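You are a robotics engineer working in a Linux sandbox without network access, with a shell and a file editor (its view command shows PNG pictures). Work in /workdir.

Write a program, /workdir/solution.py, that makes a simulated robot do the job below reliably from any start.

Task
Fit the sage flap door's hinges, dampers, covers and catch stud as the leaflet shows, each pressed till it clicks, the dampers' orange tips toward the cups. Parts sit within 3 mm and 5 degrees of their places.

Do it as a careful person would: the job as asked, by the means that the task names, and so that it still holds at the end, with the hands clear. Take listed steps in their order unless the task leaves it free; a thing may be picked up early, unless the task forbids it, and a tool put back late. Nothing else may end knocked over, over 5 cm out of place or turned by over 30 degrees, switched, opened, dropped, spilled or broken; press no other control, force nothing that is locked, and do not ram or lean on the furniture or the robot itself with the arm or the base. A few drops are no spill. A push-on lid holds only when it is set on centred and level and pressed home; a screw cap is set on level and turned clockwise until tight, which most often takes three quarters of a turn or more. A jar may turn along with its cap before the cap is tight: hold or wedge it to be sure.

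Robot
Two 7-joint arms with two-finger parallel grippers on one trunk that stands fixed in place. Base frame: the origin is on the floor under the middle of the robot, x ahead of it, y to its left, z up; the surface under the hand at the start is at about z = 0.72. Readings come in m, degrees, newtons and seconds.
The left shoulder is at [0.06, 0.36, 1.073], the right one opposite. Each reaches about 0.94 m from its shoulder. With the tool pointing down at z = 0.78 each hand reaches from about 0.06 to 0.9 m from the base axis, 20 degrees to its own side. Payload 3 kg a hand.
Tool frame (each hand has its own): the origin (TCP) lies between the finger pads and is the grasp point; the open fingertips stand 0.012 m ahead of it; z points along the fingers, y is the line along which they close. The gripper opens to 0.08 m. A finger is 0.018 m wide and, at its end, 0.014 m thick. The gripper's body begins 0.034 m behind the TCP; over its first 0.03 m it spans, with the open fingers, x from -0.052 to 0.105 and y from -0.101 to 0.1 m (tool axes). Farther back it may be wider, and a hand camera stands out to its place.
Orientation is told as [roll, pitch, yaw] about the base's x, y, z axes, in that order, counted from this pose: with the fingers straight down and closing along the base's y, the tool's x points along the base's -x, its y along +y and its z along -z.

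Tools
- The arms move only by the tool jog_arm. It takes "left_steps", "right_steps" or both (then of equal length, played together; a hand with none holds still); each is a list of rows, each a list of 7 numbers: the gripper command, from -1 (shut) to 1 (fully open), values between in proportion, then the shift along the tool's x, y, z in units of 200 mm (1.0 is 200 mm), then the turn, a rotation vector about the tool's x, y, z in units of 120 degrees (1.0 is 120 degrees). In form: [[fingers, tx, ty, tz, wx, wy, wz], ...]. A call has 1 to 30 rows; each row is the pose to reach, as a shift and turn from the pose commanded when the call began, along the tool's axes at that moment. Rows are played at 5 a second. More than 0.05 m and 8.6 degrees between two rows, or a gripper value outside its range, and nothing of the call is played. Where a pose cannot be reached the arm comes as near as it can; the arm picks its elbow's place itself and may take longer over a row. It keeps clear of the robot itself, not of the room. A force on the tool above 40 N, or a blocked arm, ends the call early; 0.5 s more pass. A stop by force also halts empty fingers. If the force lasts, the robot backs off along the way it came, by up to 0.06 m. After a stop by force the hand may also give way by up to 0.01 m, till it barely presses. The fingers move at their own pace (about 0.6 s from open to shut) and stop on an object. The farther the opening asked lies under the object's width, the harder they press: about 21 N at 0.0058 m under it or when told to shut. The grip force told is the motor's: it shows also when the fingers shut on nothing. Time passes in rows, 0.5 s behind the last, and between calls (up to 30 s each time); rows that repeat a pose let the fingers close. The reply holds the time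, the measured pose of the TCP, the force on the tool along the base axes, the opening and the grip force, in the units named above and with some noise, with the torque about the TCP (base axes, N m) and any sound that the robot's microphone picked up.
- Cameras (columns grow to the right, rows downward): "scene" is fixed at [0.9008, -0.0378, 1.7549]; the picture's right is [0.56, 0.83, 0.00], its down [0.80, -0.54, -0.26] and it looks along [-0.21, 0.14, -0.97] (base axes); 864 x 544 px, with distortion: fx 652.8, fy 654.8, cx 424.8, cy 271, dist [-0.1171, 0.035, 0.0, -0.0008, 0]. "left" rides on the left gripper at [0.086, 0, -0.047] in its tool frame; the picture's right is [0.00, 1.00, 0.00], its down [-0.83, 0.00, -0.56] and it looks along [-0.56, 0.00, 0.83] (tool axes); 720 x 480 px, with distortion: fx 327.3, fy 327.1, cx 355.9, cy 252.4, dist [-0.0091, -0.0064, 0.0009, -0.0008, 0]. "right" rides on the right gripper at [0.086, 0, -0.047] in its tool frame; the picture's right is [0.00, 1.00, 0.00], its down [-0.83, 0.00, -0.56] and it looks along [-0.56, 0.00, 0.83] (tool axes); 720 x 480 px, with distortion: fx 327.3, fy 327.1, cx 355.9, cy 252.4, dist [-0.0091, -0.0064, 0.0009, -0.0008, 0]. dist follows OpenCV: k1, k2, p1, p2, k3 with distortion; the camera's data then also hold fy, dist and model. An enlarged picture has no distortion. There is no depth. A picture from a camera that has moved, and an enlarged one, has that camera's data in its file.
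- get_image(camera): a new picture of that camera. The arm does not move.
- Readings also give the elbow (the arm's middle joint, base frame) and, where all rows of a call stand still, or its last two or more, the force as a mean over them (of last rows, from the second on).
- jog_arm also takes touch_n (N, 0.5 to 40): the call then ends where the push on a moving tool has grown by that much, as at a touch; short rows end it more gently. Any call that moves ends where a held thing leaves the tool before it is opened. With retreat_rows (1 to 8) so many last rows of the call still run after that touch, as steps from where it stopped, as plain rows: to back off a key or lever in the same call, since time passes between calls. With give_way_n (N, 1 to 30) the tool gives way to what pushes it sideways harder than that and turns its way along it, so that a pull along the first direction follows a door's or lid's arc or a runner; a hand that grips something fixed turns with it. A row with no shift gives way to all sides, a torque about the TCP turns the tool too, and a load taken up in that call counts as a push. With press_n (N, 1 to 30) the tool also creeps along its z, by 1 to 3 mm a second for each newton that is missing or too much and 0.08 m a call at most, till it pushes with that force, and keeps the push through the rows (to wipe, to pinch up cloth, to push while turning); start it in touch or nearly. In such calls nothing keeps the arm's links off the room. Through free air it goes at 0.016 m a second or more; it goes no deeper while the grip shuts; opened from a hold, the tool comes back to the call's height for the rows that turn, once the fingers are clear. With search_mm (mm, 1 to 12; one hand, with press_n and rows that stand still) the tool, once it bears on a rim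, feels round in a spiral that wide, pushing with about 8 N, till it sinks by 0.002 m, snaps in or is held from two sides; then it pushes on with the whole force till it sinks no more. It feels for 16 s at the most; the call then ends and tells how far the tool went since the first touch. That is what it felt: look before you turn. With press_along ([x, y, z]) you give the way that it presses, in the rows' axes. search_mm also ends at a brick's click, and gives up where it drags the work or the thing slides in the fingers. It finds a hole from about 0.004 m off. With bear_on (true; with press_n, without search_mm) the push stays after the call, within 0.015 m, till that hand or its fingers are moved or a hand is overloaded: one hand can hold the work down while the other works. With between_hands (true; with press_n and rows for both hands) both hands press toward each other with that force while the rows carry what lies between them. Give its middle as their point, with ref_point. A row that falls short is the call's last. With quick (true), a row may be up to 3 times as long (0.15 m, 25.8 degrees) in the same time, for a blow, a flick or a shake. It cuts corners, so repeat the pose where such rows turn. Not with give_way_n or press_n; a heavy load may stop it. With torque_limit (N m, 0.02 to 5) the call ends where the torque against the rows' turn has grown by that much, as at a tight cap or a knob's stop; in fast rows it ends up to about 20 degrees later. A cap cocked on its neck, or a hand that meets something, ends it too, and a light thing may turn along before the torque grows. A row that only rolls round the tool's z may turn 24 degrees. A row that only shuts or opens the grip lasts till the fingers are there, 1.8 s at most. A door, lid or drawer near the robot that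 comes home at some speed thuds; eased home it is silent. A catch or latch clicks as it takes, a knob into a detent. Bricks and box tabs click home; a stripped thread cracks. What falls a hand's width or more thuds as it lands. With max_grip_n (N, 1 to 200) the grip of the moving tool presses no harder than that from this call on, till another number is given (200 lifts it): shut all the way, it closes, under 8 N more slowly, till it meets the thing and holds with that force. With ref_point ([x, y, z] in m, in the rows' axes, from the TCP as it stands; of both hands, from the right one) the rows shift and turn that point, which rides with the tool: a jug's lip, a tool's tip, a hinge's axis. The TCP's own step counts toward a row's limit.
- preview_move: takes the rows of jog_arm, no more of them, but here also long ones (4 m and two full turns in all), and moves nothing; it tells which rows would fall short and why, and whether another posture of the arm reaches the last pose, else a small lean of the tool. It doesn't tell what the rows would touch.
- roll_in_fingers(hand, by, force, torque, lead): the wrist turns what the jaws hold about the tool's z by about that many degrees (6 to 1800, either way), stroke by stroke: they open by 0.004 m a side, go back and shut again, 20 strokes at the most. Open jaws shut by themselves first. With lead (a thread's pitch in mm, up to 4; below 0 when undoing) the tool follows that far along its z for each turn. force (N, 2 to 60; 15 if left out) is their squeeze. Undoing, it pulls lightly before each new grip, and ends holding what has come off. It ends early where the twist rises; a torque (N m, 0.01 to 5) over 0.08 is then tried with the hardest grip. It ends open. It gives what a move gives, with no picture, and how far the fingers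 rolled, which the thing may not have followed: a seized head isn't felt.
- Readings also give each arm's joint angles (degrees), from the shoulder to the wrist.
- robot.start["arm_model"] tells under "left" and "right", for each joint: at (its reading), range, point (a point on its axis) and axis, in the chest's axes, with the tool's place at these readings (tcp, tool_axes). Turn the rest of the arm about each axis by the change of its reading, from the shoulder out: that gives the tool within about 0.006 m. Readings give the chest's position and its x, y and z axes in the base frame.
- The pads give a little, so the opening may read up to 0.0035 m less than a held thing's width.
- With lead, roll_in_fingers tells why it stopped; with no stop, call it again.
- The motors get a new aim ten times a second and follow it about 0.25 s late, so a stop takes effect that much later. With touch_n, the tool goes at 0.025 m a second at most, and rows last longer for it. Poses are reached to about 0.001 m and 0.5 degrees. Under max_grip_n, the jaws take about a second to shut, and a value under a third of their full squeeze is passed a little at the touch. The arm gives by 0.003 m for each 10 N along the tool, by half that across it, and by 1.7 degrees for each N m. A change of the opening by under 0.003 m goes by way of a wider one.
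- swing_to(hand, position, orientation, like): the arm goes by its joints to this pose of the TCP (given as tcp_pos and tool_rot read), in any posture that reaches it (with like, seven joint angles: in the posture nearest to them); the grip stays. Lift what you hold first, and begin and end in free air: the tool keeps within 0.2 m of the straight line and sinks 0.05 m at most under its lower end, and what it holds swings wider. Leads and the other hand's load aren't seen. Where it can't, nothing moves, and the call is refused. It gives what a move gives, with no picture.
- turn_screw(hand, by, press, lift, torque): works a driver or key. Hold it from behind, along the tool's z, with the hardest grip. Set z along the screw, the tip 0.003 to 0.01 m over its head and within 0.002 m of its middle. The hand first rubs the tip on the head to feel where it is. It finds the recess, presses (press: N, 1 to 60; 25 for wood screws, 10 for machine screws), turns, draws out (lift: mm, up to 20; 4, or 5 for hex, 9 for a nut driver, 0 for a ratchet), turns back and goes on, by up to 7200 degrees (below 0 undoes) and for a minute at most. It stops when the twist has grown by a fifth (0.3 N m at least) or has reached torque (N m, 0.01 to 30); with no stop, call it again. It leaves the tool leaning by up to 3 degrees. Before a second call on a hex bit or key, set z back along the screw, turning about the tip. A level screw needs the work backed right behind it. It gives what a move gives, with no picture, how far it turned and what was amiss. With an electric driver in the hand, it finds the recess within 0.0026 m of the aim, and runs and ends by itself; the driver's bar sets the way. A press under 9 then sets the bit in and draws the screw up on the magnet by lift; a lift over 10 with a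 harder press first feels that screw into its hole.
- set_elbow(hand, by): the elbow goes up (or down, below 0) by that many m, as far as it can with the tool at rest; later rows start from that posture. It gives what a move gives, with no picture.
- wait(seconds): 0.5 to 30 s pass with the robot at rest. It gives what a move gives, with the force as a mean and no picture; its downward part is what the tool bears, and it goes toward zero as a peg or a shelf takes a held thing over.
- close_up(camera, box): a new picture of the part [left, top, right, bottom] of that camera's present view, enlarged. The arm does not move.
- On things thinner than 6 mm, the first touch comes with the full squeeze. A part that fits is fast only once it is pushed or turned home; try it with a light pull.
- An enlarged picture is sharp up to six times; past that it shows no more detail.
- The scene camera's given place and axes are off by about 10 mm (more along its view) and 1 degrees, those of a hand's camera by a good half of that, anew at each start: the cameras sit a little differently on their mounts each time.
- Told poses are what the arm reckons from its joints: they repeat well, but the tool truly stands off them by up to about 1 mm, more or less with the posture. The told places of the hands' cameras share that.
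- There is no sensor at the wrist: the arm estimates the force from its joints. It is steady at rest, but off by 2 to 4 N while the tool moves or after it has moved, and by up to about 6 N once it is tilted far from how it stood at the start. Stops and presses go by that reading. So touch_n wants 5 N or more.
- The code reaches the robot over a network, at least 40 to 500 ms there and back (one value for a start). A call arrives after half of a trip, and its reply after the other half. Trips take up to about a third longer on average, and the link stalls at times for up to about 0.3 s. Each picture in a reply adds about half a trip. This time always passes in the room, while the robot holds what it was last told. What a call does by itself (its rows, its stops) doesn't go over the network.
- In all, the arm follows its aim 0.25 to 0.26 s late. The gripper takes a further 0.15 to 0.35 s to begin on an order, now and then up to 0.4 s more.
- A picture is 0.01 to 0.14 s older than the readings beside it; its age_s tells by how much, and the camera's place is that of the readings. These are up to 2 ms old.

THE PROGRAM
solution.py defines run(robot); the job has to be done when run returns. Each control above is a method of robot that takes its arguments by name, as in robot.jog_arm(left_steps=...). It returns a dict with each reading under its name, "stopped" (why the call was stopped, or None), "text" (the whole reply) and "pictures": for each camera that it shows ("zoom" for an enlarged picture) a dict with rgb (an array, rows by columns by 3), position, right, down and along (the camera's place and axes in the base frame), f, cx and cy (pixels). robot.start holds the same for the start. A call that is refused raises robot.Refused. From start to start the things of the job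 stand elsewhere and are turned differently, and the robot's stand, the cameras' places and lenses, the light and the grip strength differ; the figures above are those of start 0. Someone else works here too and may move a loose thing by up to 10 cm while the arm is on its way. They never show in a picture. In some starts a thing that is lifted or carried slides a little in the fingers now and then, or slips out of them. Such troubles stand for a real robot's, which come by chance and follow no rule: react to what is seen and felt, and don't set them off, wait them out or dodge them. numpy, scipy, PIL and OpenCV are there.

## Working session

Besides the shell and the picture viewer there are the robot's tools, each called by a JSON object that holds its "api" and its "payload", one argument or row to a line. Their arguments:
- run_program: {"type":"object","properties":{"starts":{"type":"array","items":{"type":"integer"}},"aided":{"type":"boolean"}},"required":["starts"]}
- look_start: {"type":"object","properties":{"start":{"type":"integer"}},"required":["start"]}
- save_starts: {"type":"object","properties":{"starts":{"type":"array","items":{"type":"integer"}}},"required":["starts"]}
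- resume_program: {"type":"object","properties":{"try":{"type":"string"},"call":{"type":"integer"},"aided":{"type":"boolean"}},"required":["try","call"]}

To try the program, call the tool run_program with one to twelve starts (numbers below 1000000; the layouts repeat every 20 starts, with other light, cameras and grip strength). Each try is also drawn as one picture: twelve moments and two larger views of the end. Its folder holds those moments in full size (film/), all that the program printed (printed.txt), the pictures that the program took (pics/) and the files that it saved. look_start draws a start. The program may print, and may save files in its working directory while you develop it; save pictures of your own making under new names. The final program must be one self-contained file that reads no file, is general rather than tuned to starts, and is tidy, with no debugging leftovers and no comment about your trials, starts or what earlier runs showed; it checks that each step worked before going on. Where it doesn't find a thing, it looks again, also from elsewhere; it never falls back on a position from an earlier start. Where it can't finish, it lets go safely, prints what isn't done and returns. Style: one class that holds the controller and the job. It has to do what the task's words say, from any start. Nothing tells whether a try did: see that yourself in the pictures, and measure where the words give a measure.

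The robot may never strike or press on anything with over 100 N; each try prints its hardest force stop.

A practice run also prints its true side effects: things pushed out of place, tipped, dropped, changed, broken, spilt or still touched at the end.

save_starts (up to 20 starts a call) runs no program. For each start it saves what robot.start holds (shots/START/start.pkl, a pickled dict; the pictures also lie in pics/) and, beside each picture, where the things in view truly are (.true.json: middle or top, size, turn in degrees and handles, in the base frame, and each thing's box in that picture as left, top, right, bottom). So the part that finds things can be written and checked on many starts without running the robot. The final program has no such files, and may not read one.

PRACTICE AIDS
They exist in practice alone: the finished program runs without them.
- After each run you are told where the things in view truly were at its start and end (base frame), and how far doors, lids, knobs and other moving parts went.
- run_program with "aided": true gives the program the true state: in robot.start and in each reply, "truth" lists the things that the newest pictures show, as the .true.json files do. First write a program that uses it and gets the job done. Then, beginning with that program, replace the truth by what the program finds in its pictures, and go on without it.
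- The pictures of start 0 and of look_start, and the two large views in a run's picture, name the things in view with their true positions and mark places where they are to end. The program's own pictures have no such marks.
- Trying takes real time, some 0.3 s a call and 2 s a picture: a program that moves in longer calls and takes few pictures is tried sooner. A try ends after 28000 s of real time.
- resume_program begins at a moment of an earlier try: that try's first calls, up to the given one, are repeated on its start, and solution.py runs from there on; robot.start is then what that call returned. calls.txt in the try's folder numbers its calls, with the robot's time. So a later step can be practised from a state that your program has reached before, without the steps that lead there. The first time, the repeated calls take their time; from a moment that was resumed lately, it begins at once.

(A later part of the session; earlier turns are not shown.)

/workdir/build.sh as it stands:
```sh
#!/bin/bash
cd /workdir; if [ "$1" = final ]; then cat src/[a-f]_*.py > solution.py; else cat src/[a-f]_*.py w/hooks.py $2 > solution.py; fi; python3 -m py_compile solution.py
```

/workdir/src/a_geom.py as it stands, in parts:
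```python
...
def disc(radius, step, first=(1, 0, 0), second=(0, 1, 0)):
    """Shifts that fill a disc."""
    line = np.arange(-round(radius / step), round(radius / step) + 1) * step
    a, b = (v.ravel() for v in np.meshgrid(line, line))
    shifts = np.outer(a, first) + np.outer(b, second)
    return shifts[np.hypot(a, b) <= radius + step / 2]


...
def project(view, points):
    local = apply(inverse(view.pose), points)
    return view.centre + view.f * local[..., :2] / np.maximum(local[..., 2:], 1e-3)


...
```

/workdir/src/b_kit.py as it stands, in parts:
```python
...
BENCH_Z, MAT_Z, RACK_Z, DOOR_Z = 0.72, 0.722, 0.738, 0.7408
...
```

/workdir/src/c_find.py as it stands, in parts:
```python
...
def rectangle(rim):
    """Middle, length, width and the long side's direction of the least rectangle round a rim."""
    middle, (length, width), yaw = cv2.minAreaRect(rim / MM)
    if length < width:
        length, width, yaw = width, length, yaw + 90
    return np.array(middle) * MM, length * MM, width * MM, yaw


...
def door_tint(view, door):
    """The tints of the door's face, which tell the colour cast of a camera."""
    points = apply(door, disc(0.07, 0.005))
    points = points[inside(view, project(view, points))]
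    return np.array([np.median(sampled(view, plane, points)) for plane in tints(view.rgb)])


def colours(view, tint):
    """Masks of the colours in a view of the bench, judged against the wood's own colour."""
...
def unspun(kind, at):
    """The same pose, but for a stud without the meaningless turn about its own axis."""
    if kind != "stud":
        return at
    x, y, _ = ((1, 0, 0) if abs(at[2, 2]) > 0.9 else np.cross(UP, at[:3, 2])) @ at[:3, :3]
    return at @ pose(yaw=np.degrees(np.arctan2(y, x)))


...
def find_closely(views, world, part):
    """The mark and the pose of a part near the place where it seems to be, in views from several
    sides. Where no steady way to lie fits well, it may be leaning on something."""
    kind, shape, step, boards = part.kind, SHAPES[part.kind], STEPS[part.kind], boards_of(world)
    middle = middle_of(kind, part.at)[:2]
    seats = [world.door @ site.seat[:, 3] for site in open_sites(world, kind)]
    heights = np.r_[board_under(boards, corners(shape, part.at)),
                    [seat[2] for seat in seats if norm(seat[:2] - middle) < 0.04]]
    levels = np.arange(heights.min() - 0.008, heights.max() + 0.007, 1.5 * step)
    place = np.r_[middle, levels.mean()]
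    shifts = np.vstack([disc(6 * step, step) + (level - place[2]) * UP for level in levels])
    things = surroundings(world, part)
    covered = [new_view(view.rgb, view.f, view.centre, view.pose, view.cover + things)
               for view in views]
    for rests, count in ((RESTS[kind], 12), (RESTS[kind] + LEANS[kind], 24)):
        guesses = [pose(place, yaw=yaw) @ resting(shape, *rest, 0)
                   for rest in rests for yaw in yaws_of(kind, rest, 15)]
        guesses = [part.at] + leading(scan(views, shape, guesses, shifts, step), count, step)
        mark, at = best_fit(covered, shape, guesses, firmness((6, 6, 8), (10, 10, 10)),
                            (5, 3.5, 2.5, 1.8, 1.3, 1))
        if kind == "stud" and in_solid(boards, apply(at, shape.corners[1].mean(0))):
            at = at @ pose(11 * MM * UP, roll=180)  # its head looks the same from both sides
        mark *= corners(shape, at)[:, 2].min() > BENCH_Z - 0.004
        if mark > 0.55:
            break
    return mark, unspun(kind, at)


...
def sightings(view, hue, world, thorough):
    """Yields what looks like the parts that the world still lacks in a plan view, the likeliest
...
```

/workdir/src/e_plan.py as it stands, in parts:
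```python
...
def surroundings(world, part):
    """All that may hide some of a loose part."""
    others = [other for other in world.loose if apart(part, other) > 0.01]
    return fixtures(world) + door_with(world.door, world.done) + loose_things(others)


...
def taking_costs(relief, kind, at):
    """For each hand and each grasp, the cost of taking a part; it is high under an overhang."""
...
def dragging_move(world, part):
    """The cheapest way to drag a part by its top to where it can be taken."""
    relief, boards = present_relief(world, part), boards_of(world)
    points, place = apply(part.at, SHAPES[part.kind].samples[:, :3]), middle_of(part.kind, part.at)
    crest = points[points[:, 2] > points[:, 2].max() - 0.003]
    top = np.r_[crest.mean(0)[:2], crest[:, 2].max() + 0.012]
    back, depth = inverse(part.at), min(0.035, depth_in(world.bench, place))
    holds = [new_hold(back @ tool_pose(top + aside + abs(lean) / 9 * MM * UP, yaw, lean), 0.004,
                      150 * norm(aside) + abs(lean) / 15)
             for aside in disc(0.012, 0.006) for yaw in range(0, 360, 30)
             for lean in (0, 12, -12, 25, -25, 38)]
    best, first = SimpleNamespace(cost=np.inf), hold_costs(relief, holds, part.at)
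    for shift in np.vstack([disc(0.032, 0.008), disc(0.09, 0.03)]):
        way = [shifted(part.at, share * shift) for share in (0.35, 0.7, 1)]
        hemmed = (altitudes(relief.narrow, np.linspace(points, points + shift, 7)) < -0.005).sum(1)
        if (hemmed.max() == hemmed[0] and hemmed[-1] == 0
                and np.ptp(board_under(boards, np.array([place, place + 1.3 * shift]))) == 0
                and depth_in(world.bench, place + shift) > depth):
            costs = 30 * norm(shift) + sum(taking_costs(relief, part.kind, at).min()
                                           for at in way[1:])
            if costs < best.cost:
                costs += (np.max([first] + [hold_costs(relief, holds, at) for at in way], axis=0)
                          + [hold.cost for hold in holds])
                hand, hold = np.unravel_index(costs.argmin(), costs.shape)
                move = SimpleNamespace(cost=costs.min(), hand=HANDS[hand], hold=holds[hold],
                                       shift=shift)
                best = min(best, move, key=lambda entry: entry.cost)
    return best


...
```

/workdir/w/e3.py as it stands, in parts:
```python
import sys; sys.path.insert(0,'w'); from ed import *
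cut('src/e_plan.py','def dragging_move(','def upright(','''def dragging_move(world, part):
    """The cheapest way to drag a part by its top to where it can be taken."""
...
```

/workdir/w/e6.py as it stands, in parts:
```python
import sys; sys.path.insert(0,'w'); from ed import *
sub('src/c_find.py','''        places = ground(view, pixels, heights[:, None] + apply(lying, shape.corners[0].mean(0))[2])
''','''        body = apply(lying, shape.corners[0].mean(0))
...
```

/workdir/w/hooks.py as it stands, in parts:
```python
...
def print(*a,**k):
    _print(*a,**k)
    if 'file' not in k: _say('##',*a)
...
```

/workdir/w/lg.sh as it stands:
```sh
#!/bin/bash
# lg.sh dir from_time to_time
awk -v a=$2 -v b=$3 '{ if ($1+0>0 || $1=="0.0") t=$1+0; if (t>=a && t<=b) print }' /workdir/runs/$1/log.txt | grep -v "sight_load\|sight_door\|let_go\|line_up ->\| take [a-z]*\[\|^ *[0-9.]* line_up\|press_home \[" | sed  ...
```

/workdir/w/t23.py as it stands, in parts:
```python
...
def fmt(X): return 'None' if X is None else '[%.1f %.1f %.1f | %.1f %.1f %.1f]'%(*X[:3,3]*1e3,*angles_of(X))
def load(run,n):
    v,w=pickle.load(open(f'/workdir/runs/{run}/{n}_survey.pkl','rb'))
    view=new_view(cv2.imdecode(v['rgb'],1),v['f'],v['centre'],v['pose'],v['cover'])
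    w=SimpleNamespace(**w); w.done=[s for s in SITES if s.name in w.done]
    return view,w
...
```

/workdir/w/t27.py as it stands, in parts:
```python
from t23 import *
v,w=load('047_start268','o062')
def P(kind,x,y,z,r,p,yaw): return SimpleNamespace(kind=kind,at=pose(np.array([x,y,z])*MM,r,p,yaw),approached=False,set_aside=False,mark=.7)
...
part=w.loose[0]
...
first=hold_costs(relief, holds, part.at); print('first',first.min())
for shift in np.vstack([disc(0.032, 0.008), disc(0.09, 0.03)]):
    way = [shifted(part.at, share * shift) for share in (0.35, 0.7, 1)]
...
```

View /workdir/w/a.png

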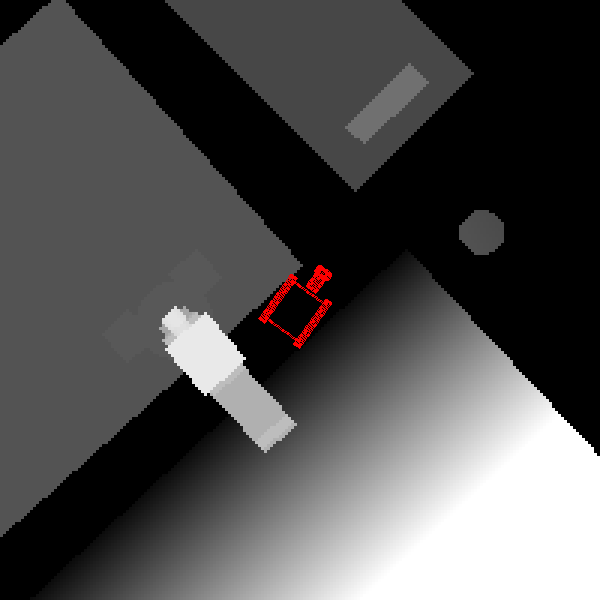

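```bash
cd /workdir; export OMP_NUM_THREADS=1 OPENBLAS_NUM_THREADS=1; cp -r src old/src_1235; python3 - <<'E'
import sys; sys.path.insert(0,'w'); from ed import *
sub('src/e_plan.py','''            costs = 30 * norm(shift) + sum(taking_costs(relief, part.kind, at).min()
                                           for at in way[1:])
''','''            short, there = (taking_costs(relief, part.kind, at).min() for at in way[1:])
            costs = 30 * norm(shift) + min(short, 12) + there
''')
sub('src/e_plan.py','disc(0.09, 0.03)])','disc(0.096, 0.016)])')
E
cd w; cat >> t27.py <<'E'
import time; t=time.time(); m=dragging_move(w,part); print(m.cost,m.shift,m.hand,fmt(part.at@m.hold.tool),time.time()-t)
E
python3 t27.py | tail -2; cat t17.py | head -90
```

```text
door_move None
16.76694678590042 [-0.064  0.08   0.   ] left [616.0 333.7 754.2 | 180.0 0.0 90.0] 1.4574813842773438
# Monte Carlo: drop a part somewhere on its way, settle it, and see whether the planner gets on
from dev import *
from multiprocessing import Pool
from scipy.spatial import ConvexHull
import copy,os
exec(compile(open('/workdir/src/f_job.py').read(),'f_job','exec'))
cv2.setNumThreads(1)
def surf(kind):
    out=[]
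    for pc in SHAPES[kind].corners:
        for s in ConvexHull(pc).simplices:
            a,b,c=pc[s]; n=int(max(norm(a-b),norm(b-c),norm(a-c))/0.002)+1
            out+= [a+(b-a)*i/n+(c-a)*k/n for i in range(n+1) for k in range(n+1-i)]
    P=np.array(out); _,i=np.unique(np.round(P/0.0015),axis=0,return_index=True); return P[i]
SURF={k:surf(k) for k in SHAPES}
COM={'hinge':np.array([0,24,9])*MM,'damper':np.array([0,-1,6])*MM,'cover':np.array([0,0,-0.5])*MM,'stud':np.array([0,0,5])*MM}
def settle(w,p,at,rng):
    H=cv2.erode(present_relief(w,p).narrow,cv2.getStructuringElement(cv2.MORPH_ELLIPSE,(3,3)))
    if p.kind=='hinge':
        for b,cups in ((w.door,CUPS),(w.rack,RACK_CUPS)):
            for c in cups:
                q=apply(b,c*MM); cell=np.int32(np.rint((q[:2]-MAP_CORNER)/CELL))
                if H[cell[0],cell[1]]<q[2]+0.0005 or b is w.rack and H[cell[0],cell[1]]<0.74: cv2.circle(H,(int(cell[1]),int(cell[0])),11,float(q[2]-0.0125),-1)
    P=SURF[p.kind]-COM[p.kind]; R=at[:3,:3].copy(); c=apply(at,COM[p.kind]); c[2]=0
    f=lambda R,c: -headroom(H,P@R.T+c)
    z=f(R,c); n=1200
    rots=Rotation.from_rotvec(rng.normal(size=(n,3))*[1,1,0.3]*np.radians(np.linspace(4,0.7,n))[:,None]).as_matrix(); sh=rng.normal(size=(n,3))*[1,1,0]*0.0007
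    for dR,d in zip(rots,sh):
        z2=f(dR@R,c+d)
        if z2<z-0.1*norm(d): R,c,z=dR@R,c+d,z2
    T=np.eye(4); T[:3,:3]=R; T[:3,3]=c+[0,0,z]-R@COM[p.kind]; return unspun(p.kind,T)
class Mock(DoorFitter):
    def __init__(s,w,rng): s.world=w; s.o=[]; s.rng=rng; s.drop=None; s.dropped=None
    def fresh(s,p,at): p.at=settle(s.world,p,at,s.rng); p.set_aside=False; s.o.append('(%d)'%tilt_of(p.at))
    def set_aside(s,p):
        w=s.world; t=taking_now(w,p); m=lifting_move(w,p,t)
        if m.cost<np.inf: m=spare_move(w,p,taking_over(p.kind,m.hand,m.grasp),[upright(p.kind)]); s.o.append('over')
        else: m=spare_move(w,p,t,next_rests(p))
        require(m.cost<np.inf,'aside '+p.kind); s.o.append('aside-'+p.kind[0]+m.hand[0].upper()+'%.0f'%m.cost); p.at=m.target; p.set_aside=True
        if tilt_of(p.at)>25: s.fresh(p,p.at)
    def drag(s,p,m):
        s.o.append('DRAG-'+p.kind[0]+'%.0f'%m.cost); s.fresh(p,shifted(p.at,m.shift*0.85))
    def slide_door(s):
        w=s.world; s.o.append('slide%.0f%s'%(1e3*gap(w.door,w.slide.goal)[0],'FF' if all(h.closed for h in w.slide.holds.values()) else ''))
        for p in w.loose:
            if on_door(w,p): p.at=w.slide.goal@inverse(w.door)@p.at
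            p.set_aside=False
        w.door=w.slide.goal; w.slide=None
        if s.dropped: s.fresh(s.dropped,s.dropped.at)
    def fit_part(s,p,site):
        w=s.world; rng=s.rng
        if s.drop==len(w.done):
            s.drop=None; a=p.at[:3,3]; b=(w.door@site.seat)[:3,3]; u=rng.choice([0,1,rng.random()],p=[.25,.25,.5])
            c=a+(b-a)*u+rng.normal(size=3)*0.02
            R=Rotation.from_rotvec(rng.normal(size=3)*(0.4 if rng.random()<0.6 else 2)).as_matrix()@between(p.at,w.door@site.seat,u)[:3,:3]
            T=np.eye(4); T[:3,:3]=R; T[:3,3]=c; s.o=['DROP-'+p.kind]; s.fresh(p,T); s.dropped=p; s.snap=copy.copy(w); s.snap.loose=[copy.copy(q) for q in w.loose]; s.snap.done=[x.name for x in w.done]; s.snap.which=[q is p for q in w.loose].index(True); return
        s.o.append(p.kind[0]); w.loose=[q for q in w.loose if q is not p]; w.done.append(site)
def one(seed):
    t0=time.process_time(); rng=np.random.default_rng(seed)
    w=pickle.load(open(f'/workdir/data/world_start{seed%20}.pkl','rb')); w.bumps=[]; f=Mock(w,rng); f.drop=int(rng.integers(7))
    ok=False
    try:
        for _ in range(30):
            f.advance()
            if f.dropped and len(f.o)>16: f.o.append('LOOP'); break
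            if f.dropped and not any(q is f.dropped for q in w.loose): ok=True; break
        else: f.o.append('LOOP')
    except RuntimeError as e: f.o.append('FAIL '+str(e))
    if f.dropped: pickle.dump(f.snap,open(f'/workdir/data/mc_{seed}.pkl','wb'))
    if not ok and f.dropped: f.o.append(fmt(f.dropped.at)+' bench %.0f'%(1e3*depth_in(w.bench,f.dropped.at[:3,3])))
    return ok,'%d '%seed+' '.join(f.o)+' %.0fs'%(time.process_time()-t0)
if __name__=='__main__':
    seeds=range(int(sys.argv[2]),int(sys.argv[3])) if sys.argv[1]=='r' else [int(a) for a in sys.argv[1:]]
    bad=[]
    for seed,(ok,r) in zip(seeds,Pool(2).imap(one,seeds)):
        if not ok: bad.append(seed)
        if not ok or sys.argv[1]!='r': print(r,flush=True)
    print(len(bad),'of',len(seeds),*bad)
```

```bash
cd /workdir; export OMP_NUM_THREADS=1 OPENBLAS_NUM_THREADS=1; python3 - <<'E'
import sys; sys.path.insert(0,'w'); from ed import *
sub('src/c_find.py','''    things = surroundings(world, part)
    covered =''','''    things, found = surroundings(world, part), []
    covered =''')
sub('src/c_find.py','''        if mark > 0.55:
            break
    return mark, unspun(kind, at)
''','''        found.append((mark, unspun(kind, at)))
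        if mark > 0.55:
            break
    return max(found, key=lambda entry: entry[0])
''')
E
cd w; (time timeout 550 python3 t17.py r 0 70) 2>&1 | tail; cd ..; cat w/mkresume.py; cat w/xr2.py; grep -n "" runs/047_start268/calls.txt | sed -n '1,5p;$p'
```

```text
8 DROP-cover (11) FAIL the cover can't be taken [826.7 107.4 734. ][-11.7  -0.  -36.3] bench 159 15s
1 of 70 8

real	6m42.268s
user	12m55.134s
sys	0m11.531s
# usage: mkresume.py run survey  -> w/xr2.py : resumes with the world and camera corrections of that run
import sys,re,pickle,numpy as np
sys.path.insert(0,'/workdir/w'); from t23 import *
run_,n=sys.argv[1:3]
log=open(f'/workdir/runs/{run_}/log.txt').read()
line=[l for l in log.splitlines() if ' corr ' in l][-1]
corr={c:[float(x) for x in v.replace('|',' ').split()] for c,v in re.findall(r'(scene|left|right)\[([^\]]*)\]',line)}
v,w=pickle.load(open(f'/workdir/runs/{run_}/{n}_survey.pkl','rb'))
keep={k:(None if w[k] is None else w[k].tolist()) for k in ('door','rack','leaflet','bench')}
arm=open('/workdir/w/xr.py').read().split('\n')[1]
open('/workdir/w/xr2.py','w').write(f'''
{arm}
def run(robot):
    robot.start.setdefault('arm_model',_ARM)
    for c in CAMERAS:
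        if c not in robot.start['pictures']: robot.start['pictures'][c]=robot.get_image(camera=c)['pictures'][c]
    t=time.time(); f=DoorFitter(robot); f.troubles=(RuntimeError,robot.Refused); w=f.world
    f.corrections={{c:pose(np.array(v[:3])*MM,*v[3:]) for c,v in {corr!r}.items()}}
    for k,v in {keep!r}.items(): setattr(w,k,None if v is None else np.array(v,np.float32 if k=='bench' else float))
    w.done=[s for s in SITES if s.name in {w['done']!r}]; f.clicks=len(w.done)
    try: f.work()
    except Exception: print(traceback.format_exc()[-900:])
    print('clicks',f.clicks,'real %.0fs cpu %.0fs'%(time.time()-t,time.process_time()))
''')

_ARM={'left': {'at': [11.85, 14.5, 4.04, 107.52, -1.19, 58.04, 16.46], 'range': [[-164.0, 164.0], [-99.0, 99.0], [-164.0, 164.0], [6.0, 174.0], [-164.0, 164.0], [-33.0, 179.0], [-209.0, 119.0]], 'point': [[0.06, 0.36, 0.0], [0.06, 0.36, 0.0], [0.1374, 0.3438, 0.3059], [0.2142, 0.3217, 0.2853], [0.5691, 0.2191, 0.152], [0.5691, 0.2191, 0.152], [0.6535, 0.1942, 0.0449]], 'axis': [[0.0, 0.0, -1.0], [0.2053, 0.9787, 0.0], [-0.245, 0.0514, -0.9682], [0.2716, 0.9622, -0.0176], [-0.8138, 0.2394, 0.5296], [0.2822, 0.9593, 0.0], [0.0002, 0.0, 1.0]], 'slides': [False, False, False, False, False, False, False], 'tcp': [0.6535, 0.1943, -0.0551], 'tool_axes': [[-1.0, -0.0012, 0.0002], [-0.0012, 1.0, 0.0], [-0.0002, 0.0, -1.0]]}, 'right': {'at': [5.2, 4.77, 4.96, 115.99, -0.48, 59.26, 10.37], 'range': [[-164.0, 164.0], [-99.0, 99.0], [-164.0, 164.0], [6.0, 174.0], [-164.0, 164.0], [-33.0, 179.0], [-209.0, 119.0]], 'point': [[0.06, -0.36, 0.0], [0.06, -0.36, 0.0], [0.0862, -0.3576, 0.3149], [0.1671, -0.3431, 0.3081], [0.5334, -0.2767, 0.1827], [0.5334, -0.2767, 0.1827], [0.6199, -0.2608, 0.0757]], 'axis': [[0.0, 0.0, 1.0], [-0.0906, 0.9959, 0.0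], [0.0829, 0.0075, 0.9965], [-0.176, 0.9844, 0.0072], [0.8454, 0.1549, -0.5112], [-0.1802, 0.9836, 0.0], [0.0, 0.0, -1.0]], 'slides': [False, False, False, False, False, False, False], 'tcp': [0.6199, -0.2608, -0.0243], 'tool_axes': [[-1.0, -0.0002, 0.0], [-0.0002, 1.0, 0.0], [0.0, 0.0, -1.0]]}}
def run(robot):
    robot.start.setdefault('arm_model',_ARM)
    for c in CAMERAS:
        if c not in robot.start['pictures']: robot.start['pictures'][c]=robot.get_image(camera=c)['pictures'][c]
    t=time.time(); f=DoorFitter(robot); f.troubles=(RuntimeError,robot.Refused); w=f.world
    f.corrections={c:pose(np.array(v[:3])*MM,*v[3:]) for c,v in {'scene': [1.9, -3.7, 9.4, 0.4, -0.0, 0.0], 'left': [-2.7, -1.9, 4.8, -0.5, -0.3, 0.9], 'right': [0.6, -4.1, 1.4, -0.2, 0.5, 0.0]}.items()}
    for k,v in {'door': [[0.6670947131144077, 0.7449729147659035, 0.0, 0.6456026342799925], [-0.7449729147659035, 0.6670947131144077, -0.0, 0.14108856437995554], [-0.0, 0.0, 1.0, 0.7407999999999999], [0.0, 0.0, 0.0, 1.0]], 'rack': [[0.7066514025843665, 0.7075618659094786, -3.370823919695252e-05, 0.42321299827377074], [-0.7075618665198075, 0.706651400478554, -5.699740604125282e-05, 0.29004944582531733], [-1.6509216534332898e-05, 6.412796156601158e-05, 0.9999999978075252, 0.737884939716614], [0.0, 0.0, 0.0, 1.0]], 'leaflet': [[0.6807441416049299, 0.7325211411174547, -0.00043759176094837796, 0.7297821859259684], [-0.7325210817672216, 0.6807442738401805, 0.00031368835660281077, 0.2350464344102546], [0.0005276714384791997, 0.00010700367905521141, 0.9999998550565222, 0.720150783966947], [0.0, 0.0, 0.0, 1.0]], 'bench': [[0.8669593334197998, 0.7010643482208252], [0.7143593430519104, 0.7010643482208252], [0.2761593163013458, 0.29086437821388245], [0.22295932471752167, 0.20826436579227448], [0.227159321308136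, 0.1858643740415573], [0.6695592999458313, -0.25793561339378357], [0.6877593398094177, -0.2663356363773346], [0.9719593524932861, -0.21173562109470367], [1.0503593683242798, -0.1907356232404709], [1.2043592929840088, -0.12493562698364258], [1.2043592929840088, 0.39166438579559326], [0.9299593567848206, 0.6674643754959106]]}.items(): setattr(w,k,None if v is None else np.array(v,np.float32 if k=='bench' else float))
    w.done=[s for s in SITES if s.name in ['hinge 1', 'hinge 2']]; f.clicks=len(w.done)
    try: f.work()
    except Exception: print(traceback.format_exc()[-900:])
    print('clicks',f.clicks,'real %.0fs cpu %.0fs'%(time.time()-t,time.process_time()))
1:1 2.8 s jog_arm
2:2 4.1 s swing_to
3:3 8.2 s jog_arm
4:4 12.2 s jog_arm
5:5 13.0 s swing_to
411:411 869.6 s close_up
```

```bash
cd /workdir; awk '$2>705 && $2<716' runs/047_start268/calls.txt; grep -c " corr " runs/047_start268/log.txt; python3 - <<'E'
s=open('/workdir/w/xr2.py').read()
s=s.replace("['hinge 1', 'hinge 2']","['hinge 1', 'hinge 2', 'damper 1']")
open('/workdir/w/xr2.py','w').write(s)
E
./build.sh dev w/xr2.py; tail -3 solution.py
```

```text
354 707.6 s jog_arm
355 711.2 s jog_arm
356 712.7 s swing_to
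357 714.1 s swing_to
358 714.2 s close_up
359 714.3 s close_up
360 714.4 s close_up
361 714.5 s close_up
362 714.6 s close_up
363 714.7 s close_up
364 714.8 s close_up
365 714.9 s close_up
366 715.0 s close_up
0
    try: f.work()
    except Exception: print(traceback.format_exc()[-900:])
    print('clicks',f.clicks,'real %.0fs cpu %.0fs'%(time.time()-t,time.process_time()))
```

{"api": "resume_program", "payload": {
  "try": "047_start268",
  "call": 357
}}

```text
start 268: the program ran to its end; ended at 1313 s after 309 calls; force stops 0; side effects: none; picture: runs/048_start268/film.png
truly, at the start (base frame, m): sage flap door middle [0.646, 0.141, 0.731], turned -48.0 degrees; press-in hinge middle [0.393, 0.259, 0.746], turned -45.0 degrees; soft-close damper middle [0.455, 0.131, 0.731], turned 109.0 degrees; arm cover middle [0.391, 0.119, 0.727], turned -128.0 degrees; press-in hinge middle [0.485, 0.351, 0.746], turned -45.0 degrees; soft-close damper middle [0.29, 0.181, 0.731], turned -171.0 degrees; arm cover middle [0.497, 0.072, 0.727], turned -6.0 degrees; catch stud middle [0.576, 0.424, 0.73], turned -126.0 degrees; flap door leaflet middle [0.841, 0.34, 0.794], turned -47.0 degrees
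truly, at the end (base frame, m): sage flap door middle [0.646, 0.14, 0.731], turned -48.0 degrees; press-in hinge middle [0.643, 0.292, 0.749], turned -48.0 degrees; soft-close damper middle [0.786, 0.112, 0.768], turned -48.0 degrees; arm cover middle [0.816, 0.139, 0.762], turned 132.0 degrees; press-in hinge middle [0.797, 0.121, 0.749], turned -48.0 degrees; soft-close damper middle [0.633, 0.283, 0.768], turned -48.0 degrees; arm cover middle [0.662, 0.31, 0.762], turned -48.0 degrees; catch stud middle [0.614, 0.335, 0.728], turned -150.0 degrees
Setback: the stud slipped out of the fingers.
Setback: the stud can't be taken.
Setback: the stud can't be taken.
Setback: the stud can't be taken.
Setback: the stud can't be taken.
Setback: the stud can't be taken.
Setback: the stud can't be taken.
Setback: the stud can't be taken.
Not done: stud.
clicks 6 real 920s cpu 267s
```

```bash
cd /workdir; w/lg.sh 048_start268 1150 1313 170 | grep -v " fit o" | head -70; ls runs/048_start268/*.jpg | tail -22
```

```text
1152.5 study -> stud[583.7 361.4 739.5 | 32.8 0.0 106.6]
1152.5 admit stud[583.7 361.4 739.5 | 32.8 0.0 106.6] 0.5000
1152.5 admit -> False
1152.5 survey
1165.3 unwind left [-23, -29, -37, 145, -20, 60, -1]
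1167.8 parked left [-24, -29, -36, 145, -20, 60, -1] [-0.045, 0.3671, 1.3819]
1167.8 parked right [-24, -29, -36, 145, -19, 60, -2] [-0.045, -0.3669, 1.382]
1167.8 seen stud[613.7 336.2 728.0 | 57.1 -0.1 35.4] 0.63
1167.8 study stud[613.7 336.2 728.0 | 57.1 -0.1 35.4]
1184.8 study -> stud[612.4 336.8 728.3 | 60.0 0.0 32.7]
1184.8 admit stud[612.4 336.8 728.3 | 60.0 0.0 32.7] 0.5000
1184.8 admit -> True
1184.8 parts o079_survey 3s door [645.5 141.0 740.8 | 0.0 0.0 -48.2] clutter 8 loose 1
1184.8 ## Setback: the stud can't be taken.
1184.8 recover
1184.8 back_off left
1205.7 survey
1213.3 unwind left [-23, -29, -37, 145, -20, 60, -1]
1214.9 parked left [-24, -29, -36, 145, -19, 60, -2] [-0.045, 0.3668, 1.382]
1214.9 parked right [-24, -28, -36, 145, -19, 60, -2] [-0.045, -0.3669, 1.382]
1214.9 seen stud[613.7 336.2 727.9 | 57.1 -0.0 35.4] 0.64
1214.9 admit stud[612.4 336.8 728.3 | 60.0 0.0 32.7] 0.5000
1214.9 admit -> True
1214.9 parts o081_survey 1s door [645.5 140.9 740.8 | 0.0 0.0 -48.2] clutter 8 loose 1
1214.9 ## Setback: the stud can't be taken.
1214.9 recover
1214.9 survey
1214.9 seen stud[613.7 336.2 728.0 | 57.1 -0.0 35.5] 0.64
1214.9 admit stud[612.4 336.8 728.3 | 60.0 0.0 32.7] 0.5000
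1214.9 admit -> True
1214.9 parts o083_survey 1s door [645.5 141.0 740.8 | 0.0 0.0 -48.2] clutter 8 loose 1
1214.9 ## Setback: the stud can't be taken.
1214.9 recover
1214.9 survey
1214.9 seen stud[613.7 336.2 727.9 | 57.1 -0.0 35.5] 0.64
1214.9 admit stud[612.4 336.8 728.3 | 60.0 0.0 32.7] 0.5000
1214.9 admit -> True
1214.9 parts o085_survey 1s door [645.5 140.9 740.8 | 0.0 0.0 -48.2] clutter 8 loose 1
1214.9 ## Setback: the stud can't be taken.
1214.9 recover
1214.9 survey
1214.9 seen stud[613.7 336.2 728.0 | 57.1 -0.0 35.5] 0.64
1214.9 admit stud[612.4 336.8 728.3 | 60.0 0.0 32.7] 0.5000
1214.9 admit -> True
1214.9 parts o087_survey 1s door [645.5 141.0 740.8 | 0.0 0.0 -48.2] clutter 8 loose 1
1214.9 ## Setback: the stud can't be taken.
1214.9 recover
1214.9 survey
1214.9 seen stud[613.7 336.2 728.0 | 57.1 -0.0 35.5] 0.63
1214.9 admit stud[612.4 336.8 728.3 | 60.0 0.0 32.7] 0.5000
1214.9 admit -> True
1214.9 parts o089_survey 1s door [645.5 141.0 740.8 | 0.0 0.0 -48.2] clutter 8 loose 1
1214.9 ## Setback: the stud can't be taken.
1214.9 recover
1214.9 survey
1214.9 seen stud[613.7 336.2 728.0 | 57.1 -0.0 35.5] 0.63
1214.9 admit stud[612.4 336.8 728.3 | 60.0 0.0 32.7] 0.5000
1214.9 admit -> True
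1214.9 parts o091_survey 1s door [645.5 141.0 740.8 | 0.0 0.0 -48.2] clutter 8 loose 1
1214.9 ## Setback: the stud can't be taken.
1214.9 recover
1214.9 ## Not done: stud.
1214.9 ## clicks 6 real 920s cpu 267s
runs/048_start268/o070_stud.jpg
runs/048_start268/o071_stud.jpg
runs/048_start268/o072_stud.jpg
runs/048_start268/o073_stud.jpg
runs/048_start268/o074_stud.jpg
runs/048_start268/o075_stud.jpg
runs/048_start268/o076_site.jpg
runs/048_start268/o077_stud.jpg
runs/048_start268/o078_stud.jpg
runs/048_start268/o079_survey.jpg
runs/048_start268/o080_site.jpg
runs/048_start268/o081_survey.jpg
runs/048_start268/o082_site.jpg
runs/048_start268/o083_survey.jpg
runs/048_start268/o084_site.jpg
runs/048_start268/o085_survey.jpg
runs/048_start268/o086_site.jpg
runs/048_start268/o087_survey.jpg
runs/048_start268/o088_site.jpg
runs/048_start268/o089_survey.jpg
runs/048_start268/o090_site.jpg
runs/048_start268/o091_survey.jpg
```

```bash
cd /workdir; w/lg.sh 048_start268 1040 1153 170 | head -70
```

```text
1040.7 play left 5 {'touch_n': 7} left [-0. 0.2 3. ] 0.4deg z 771.5 F [0.4, -0.7, -1.9] w 0.0238 heard: snap TOUCH
1041.5 press_home -> True
1044.4 confirm left cover 1
1044.4 fit o052_cover 0.77 [662.7 309.4 765.0 | 0.1 0.0 -47.8]
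1044.4 confirm -> True
1044.4 fit_part cover[390.6 118.2 728.1 | -0.5 1.1 52.5] cover 2
1044.4 approach cover[390.6 118.2 728.1 | -0.5 1.1 52.5] 
1051.2 sight_part left cover[390.6 118.2 728.1 | -0.5 1.1 52.5]
1051.2 fit o053_cover 0.75 [391.7 120.5 729.7 | -0.4 0.4 52.2]
1051.2 fit o054_cover 0.75 [391.7 120.5 729.7 | -0.4 0.4 52.2]
1051.2 approach -> left cost 1.1 grasp [0.0 0.0 7.9 | 0.0 20.0 -90.0] open 36
1055.3 play left 9 {'touch_n': 8} left [ 0.1 -0.1 0.3] 0.3deg z 737.9 F [-1.5, -0.4, -2.2] w 0.0368
1056.9 play left 3 {} left [0.1 0. 0.1] 0.5deg z 738.0 F [-1.56, 0.09, -2.36] w 0.0241
 [0.78699764 0.12287592 
1064.4 fit o055_cover 0.72 [817.2 137.1 801.2 | 1.2 -0.4 -48.3]
1064.4 fit o056_cover 0.72 [817.4 137.2 801.4 | 1.5 -0.4 -48.3]
1064.4 held [-1.5 1.1 6.5 | 161.4 0.3 89.8]
1064.4 fit o057_site 0.69 [817.0 139.2 764.4 | -0.2 0.1 -48.3]
1064.4 fit o058_site 0.69 [817.0 139.2 764.4 | -0.2 0.1 -48.3]
 [0.78775541 0.12385788 
1068.0 fit o059_cover 0.77 [817.2 139.3 786.4 | 0.4 0.3 -48.2]
1068.0 fit o060_cover 0.78 [817.4 139.5 786.7 | 0.7 0.3 -48.1]
1068.0 held [-1.3 1.2 6.4 | 161.9 0.3 89.7]
1068.0 fit o061_site 0.65 [817.0 139.1 764.3 | -0.2 0.2 -48.2]
1068.0 fit o062_site 0.65 [817.0 139.1 764.3 | -0.2 0.2 -48.2]
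1070.7 press_home left [815.7 139.4 770.8 | -179.4 -17.9 41.4]
1072.2 play left 5 {'touch_n': 7} left [0.3 0.3 3.1] 0.2deg z 771.9 F [-0.4, 1.8, 2.4] w 0.0241 heard: snap
1073.0 press_home -> True
1076.4 confirm left cover 2
1076.4 fit o063_cover 0.76 [817.4 139.5 765.4 | -1.9 0.1 -48.1]
1076.4 confirm -> True
1076.4 fit_part stud[574.2 425.5 728.5 | -2.6 -0.2 0.0] stud
1076.4 approach stud[574.2 425.5 728.5 | -2.6 -0.2 0.0] 
1084.5 sight_part left stud[574.2 425.5 728.5 | -2.6 -0.2 0.0]
1084.5 fit o064_stud 0.71 [574.8 426.1 728.7 | -2.1 -0.1 -0.0]
1084.5 fit o065_stud 0.71 [574.9 426.1 728.6 | -2.1 -0.2 -0.0]
1084.5 approach -> left cost -0.1 grasp [0.0 0.0 16.0 | 0.0 0.0 0.0] open 30
1089.1 play left 9 {'touch_n': 8} left [ 0.2 0.2 -0.7] 0.2deg z 744.0 F [-0.2, 2.4, -1.0] w 0.0299
1090.7 play left 3 {} left [0. 0.1 0.1] 0.5deg z 744.1 F [-0.68, 1.98, -1.08] w 0.0171
1094.9 play left 10 {} left [ 4.400e+00 2.201e+02 -1.000e-01] 7.8deg z 814.9 F [-1.4, -0.8, -1.3] w 0.0 stopped in row 5 (left hand): the held thing left the tool; the co
1094.9 ## Setback: the stud slipped out of the fingers.
1094.9 recover
1094.9 back_off left
1098.4 survey
1104.5 unwind left [-23, -29, -37, 145, -20, 60, -1]
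1105.5 parked left [-23, -29, -37, 145, -20, 60, -1] [-0.048, 0.3678, 1.381]
1105.5 parked right [-24, -29, -36, 145, -19, 60, -2] [-0.0448, -0.368, 1.382]
1105.5 fit o066_site 0.63 [645.5 141.1 741.7 | -0.0 0.4 -48.2]
1105.5 seen stud[616.6 332.1 730.0 | 89.6 0.0 37.1] 0.56
1105.5 study stud[616.6 332.1 730.0 | 89.6 0.0 37.1]
1121.2 fit o068_stud 0.57 [616.5 333.0 728.7 | 90.6 -0.6 37.4]
1121.2 study -> stud[616.5 333.0 728.7 | 90.6 -0.0 37.4]
1121.2 admit stud[616.5 333.0 728.7 | 90.6 -0.0 37.4] 0.5000
1121.2 admit -> True
1121.2 parts o069_survey 3s door [645.5 140.9 740.8 | 0.0 0.0 -48.2] clutter 6 loose 1
1121.2 drag stud[616.5 333.0 728.7 | 90.6 -0.0 37.4] .
1132.0 sight_part left stud[616.5 333.0 728.7 | 90.6 -0.0 37.4]
1132.0 fit o070_stud 0.60 [616.0 333.6 728.4 | 89.5 0.0 37.2]
1132.0 fit o071_stud 0.60 [615.9 333.5 728.6 | 89.4 0.0 37.1]
1142.5 play left 29 {'press_n': 4} left [ 0.7 -0.6 -9.7] 0.3deg z 743.1 F [1.9, -0.7, 5.8] w 0.0026
1143.8 find_again stud[592.0 373.6 728.4 | 89.5 0.0 37.2]
1143.8 study stud[592.0 373.6 728.4 | 89.5 0.0 37.2]
1152.5 fit o073_stud 0.14 [596.7 379.6 723.2 | 56.8 -0.7 -120.5]
1152.5 fit o075_stud 0.18 [583.7 361.4 739.5 | 32.8 0.5 105.7]
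1152.5 study -> stud[583.7 361.4 739.5 | 32.8 0.0 106.6]
1152.5 admit stud[583.7 361.4 739.5 | 32.8 0.0 106.6] 0.5000
1152.5 admit -> False
1152.5 survey
```

View /workdir/runs/048_start268/o078_stud.jpg

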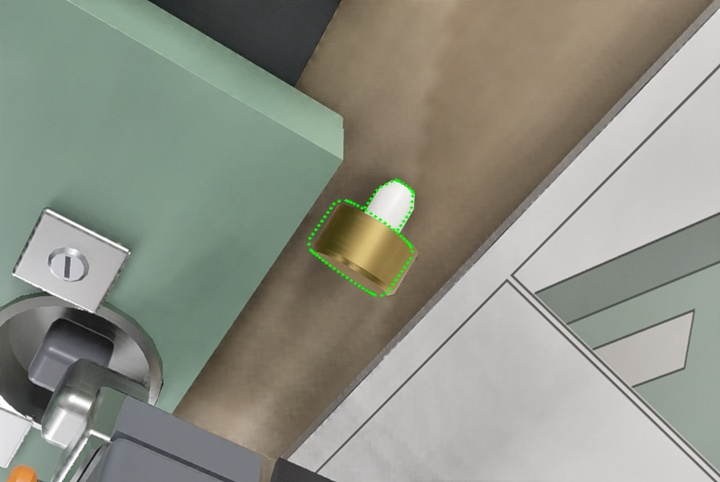

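```bash
cd /workdir/w; export OMP_NUM_THREADS=1 OPENBLAS_NUM_THREADS=1; sed -e "s/'047_start268','o062'/'048_start268','o081'/" -e "s/^w.loose=.*/w.loose=[P('stud',612.4,336.8,728.3,60,0,32.7)]/" -e "s/disc(0.09, 0.03)/disc(0.096,0.016)/" t27.py > t28.py; python3 t28.py; grep -n "stud" ../src/b_kit.py
```

```text
[612.4 336.8 728.3 | 60.0 0.0 32.7] bumps 0
inf 17.433552071232263
first 0.22281087254951482
[  8. -16.] [0 0 0 0 0 0 7] 0.0 [np.float64(inf), np.float64(inf), np.float64(inf)]
[ 16. -16.] [0 0 0 0 0 0 0] 0.0 [np.float64(inf), np.float64(inf), np.float64(inf)]
[ 8. -8.] [0 0 0 0 0 0 0] 0.0 [np.float64(inf), np.float64(inf), np.float64(inf)]
[16. -8.] [0 0 0 0 0 0 0] 0.0 [np.float64(inf), np.float64(inf), np.float64(inf)]
[24. -8.] [0 0 0 0 0 0 0] 0.0 [np.float64(inf), np.float64(inf), np.float64(inf)]
[0. 0.] [0 0 0 0 0 0 0] 0.0 [np.float64(inf), np.float64(inf), np.float64(inf)]
[8. 0.] [0 0 0 0 0 0 0] 0.0 [np.float64(inf), np.float64(inf), np.float64(inf)]
[16.  0.] [0 0 0 0 0 0 0] 0.0 [np.float64(inf), np.float64(inf), np.float64(inf)]
[24.  0.] [0 0 0 0 0 0 0] 0.0 [np.float64(inf), np.float64(inf), np.float64(inf)]
[-8.  8.] [0 0 0 0 0 0 0] 0.0 [np.float64(inf), np.float64(inf), np.float64(inf)]
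[0. 8.] [0 0 0 0 0 0 0] 0.0 [np.float64(inf), np.float64(inf), np.float64(inf)]
[8. 8.] [0 0 0 0 0 0 0] 0.0 [np.float64(inf), np.float64(inf), np.float64(inf)]
[16.  8.] [0 0 0 0 0 0 0] 0.0 [np.float64(inf), np.float64(inf), np.float64(inf)]
[-24.  16.] [0 0 0 0 8 4 0] 0.0 [np.float64(inf), np.float64(inf), np.float64(2.8)]
[-16.  16.] [0 0 0 0 0 0 0] 0.0 [np.float64(inf), np.float64(inf), np.float64(inf)]
[-8. 16.] [0 0 0 0 0 0 0] 0.0 [np.float64(inf), np.float64(inf), np.float64(inf)]
[ 0. 16.] [0 0 0 0 0 0 0] 0.0 [np.float64(inf), np.float64(inf), np.float64(inf)]
[ 8. 16.] [0 0 0 0 0 0 0] 0.0 [np.float64(inf), np.float64(inf), np.float64(inf)]
[-24.  24.] [0 0 0 0 0 0 0] 0.0 [np.float64(inf), np.float64(inf), np.float64(inf)]
[-16.  24.] [0 0 0 0 0 0 0] 0.0 [np.float64(inf), np.float64(inf), np.float64(inf)]
[-8. 24.] [0 0 0 0 0 0 0] 0.0 [np.float64(inf), np.float64(inf), np.float64(inf)]
[ 0. 24.] [0 0 0 0 0 0 0] 0.0 [np.float64(inf), np.float64(inf), np.float64(inf)]
[-16.  32.] [0 0 0 0 0 0 0] 0.0 [np.float64(inf), np.float64(inf), np.float64(inf)]
[-8. 32.] [0 0 0 0 0 0 0] 0.0 [np.float64(inf), np.float64(inf), np.float64(inf)]
[ 16. -16.] [0 0 0 0 0 0 0] 0.0 [np.float64(inf), np.float64(inf), np.float64(inf)]
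[0. 0.] [0 0 0 0 0 0 0] 0.0 [np.float64(inf), np.float64(inf), np.float64(inf)]
[16.  0.] [0 0 0 0 0 0 0] 0.0 [np.float64(inf), np.float64(inf), np.float64(inf)]
[-16.  16.] [0 0 0 0 0 0 0] 0.0 [np.float64(inf), np.float64(inf), np.float64(inf)]
[ 0. 16.] [0 0 0 0 0 0 0] 0.0 [np.float64(inf), np.float64(inf), np.float64(inf)]
[-48.  32.] [0 0 8 0 0 0 0] 0.0 [np.float64(inf), np.float64(1.6), np.float64(inf)]
[-32.  32.] [0 0 0 0 0 0 0] 0.0 [np.float64(inf), np.float64(inf), np.float64(inf)]
[-16.  32.] [0 0 0 0 0 0 0] 0.0 [np.float64(inf), np.float64(inf), np.float64(inf)]
[-64.  48.] [0 0 0 0 0 0 6] 0.0 [np.float64(2.8), np.float64(inf), np.float64(inf)]
[-48.  48.] [0 0 0 0 0 0 0] 0.0 [np.float64(inf), np.float64(inf), np.float64(inf)]
[-32.  48.] [0 0 0 0 0 0 0] 0.0 [np.float64(inf), np.float64(inf), np.float64(inf)]
[-16.  48.] [ 0  0  0  0  0  0 17] 0.0 [np.float64(inf), np.float64(inf), np.float64(inf)]
[-80.  64.] [0 0 0 0 0 0 7] 0.0 [np.float64(2.8), np.float64(inf), np.float64(inf)]
[-64.  64.] [0 0 0 0 0 0 0] 0.0 [np.float64(inf), np.float64(inf), np.float64(inf)]
[-48.  64.] [0 0 0 0 0 0 0] 0.0 [np.float64(inf), np.float64(inf), np.float64(2.4)]
[-32.  64.] [0 0 0 0 0 0 0] 0.0 [np.float64(inf), np.float64(inf), np.float64(inf)]
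[-64.  80.] [0 0 0 0 0 0 0] 0.0 [np.float64(inf), np.float64(inf), np.float64(1.9)]
[-48.  80.] [0 0 0 0 0 0 0] 0.0 [np.float64(inf), np.float64(inf), np.float64(1.6)]
[-32.  80.] [ 0  0  0  0 11  0  0] 0.0 [np.float64(inf), np.float64(inf), np.float64(3.8)]
door_move None
17.433552071232263 [-0.048  0.08   0.   ] left [614.6 333.4 754.4 | -180.0 -12.0 -120.0] 2.174715995788574
6:# the middle of the face that rests on the hinge's arm; the stud's is the middle under its head.
95:def stud_shape():
104:          "cover": clip_shape(33, 4, 10.85, 1.4), "stud": stud_shape()}
112:         "stud": [(0, 0), (180, 0), (90, 0), (57, 0)]}
113:USUAL = {"hinge": 2, "damper": 1, "cover": 1, "stud": 4}
118:         "damper": ALL_ROUND, "cover": ALL_ROUND, "stud": [(30, 0), (120, 0), (150, 0)]}
119:STEPS = {"hinge": 3 * MM, "damper": 2 * MM, "cover": 2 * MM, "stud": 2 * MM}
123:         "cover": ["black"] * 3, "stud": ["brass", "pale"]}
130:SITES.append(SimpleNamespace(name="stud", kind="stud", seat=pose(STUD_HOLE * MM)))
131:SAME = {"hinge": [0], "damper": [0], "cover": [0, 180], "stud": range(0, 360, 30)}
```

View /workdir/w/a.png

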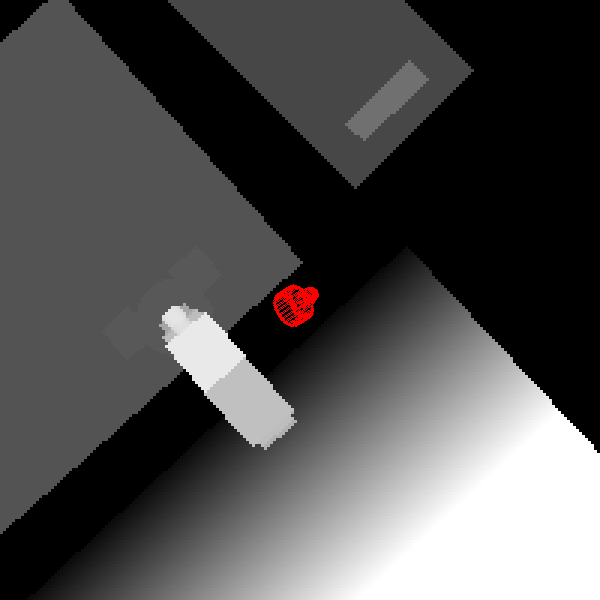

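```bash
cd /workdir/w; export OMP_NUM_THREADS=1 OPENBLAS_NUM_THREADS=1; cat > t29.py <<'E'
from t23 import *
ims=[]
for n in ('o069','o081'):
    v,w=load('048_start268',n); print(len(w.clutter))
    hue=colours(v,door_tint(v,w.door)); w.clutter=[]
    for p in sightings(v,hue,w,False): print(p.kind,fmt(p.at)); break
    im=v.rgb[:,:,::-1].copy()
    for rim in w.clutter:
        print([np.round(x,3) for x in rectangle(rim)])
        cv2.polylines(im,[np.int32(project(v,np.c_[rim,[BENCH_Z]*len(rim)]))],True,(0,0,255),3)
    ims.append(cv2.resize(im,None,fx=.5,fy=.5,interpolation=cv2.INTER_AREA))
    p.approached=False; w.loose=[p]; print(dragging_move(w,p).cost)
cv2.imwrite('a.png',np.hstack(ims))
E
python3 t29.py
```

```text
0
stud [616.6 332.1 730.0 | 89.6 0.0 37.1]
[array([ 1.093, -0.082]), np.float64(0.169), np.float64(0.087), np.float64(135.0)]
[array([1.094, 0.076]), np.float64(0.099), np.float64(0.062), np.float64(33.69)]
[array([ 1.175, -0.014]), np.float64(0.099), np.float64(0.072), np.float64(28.575)]
[array([1.132, 0.037]), np.float64(0.099), np.float64(0.041), np.float64(30.651)]
[array([ 0.943, -0.118]), np.float64(0.041), np.float64(0.033), np.float64(45.0)]
[array([ 0.989, -0.182]), np.float64(0.062), np.float64(0.017), np.float64(134.256)]
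18.462162020982984
0
stud [613.7 336.2 727.9 | 57.1 -0.0 35.4]
[array([0.709, 0.509]), np.float64(0.322), np.float64(0.108), np.float64(35.263)]
[array([ 1.093, -0.081]), np.float64(0.17), np.float64(0.087), np.float64(134.709)]
[array([1.093, 0.078]), np.float64(0.099), np.float64(0.065), np.float64(35.311)]
[array([ 1.174, -0.014]), np.float64(0.099), np.float64(0.072), np.float64(28.045)]
[array([1.132, 0.037]), np.float64(0.099), np.float64(0.043), np.float64(30.09)]
[array([0.756, 0.197]), np.float64(0.157), np.float64(0.016), np.float64(127.569)]
[array([ 0.943, -0.118]), np.float64(0.041), np.float64(0.033), np.float64(45.0)]
[array([ 0.99 , -0.182]), np.float64(0.062), np.float64(0.016), np.float64(135.0)]
inf
```

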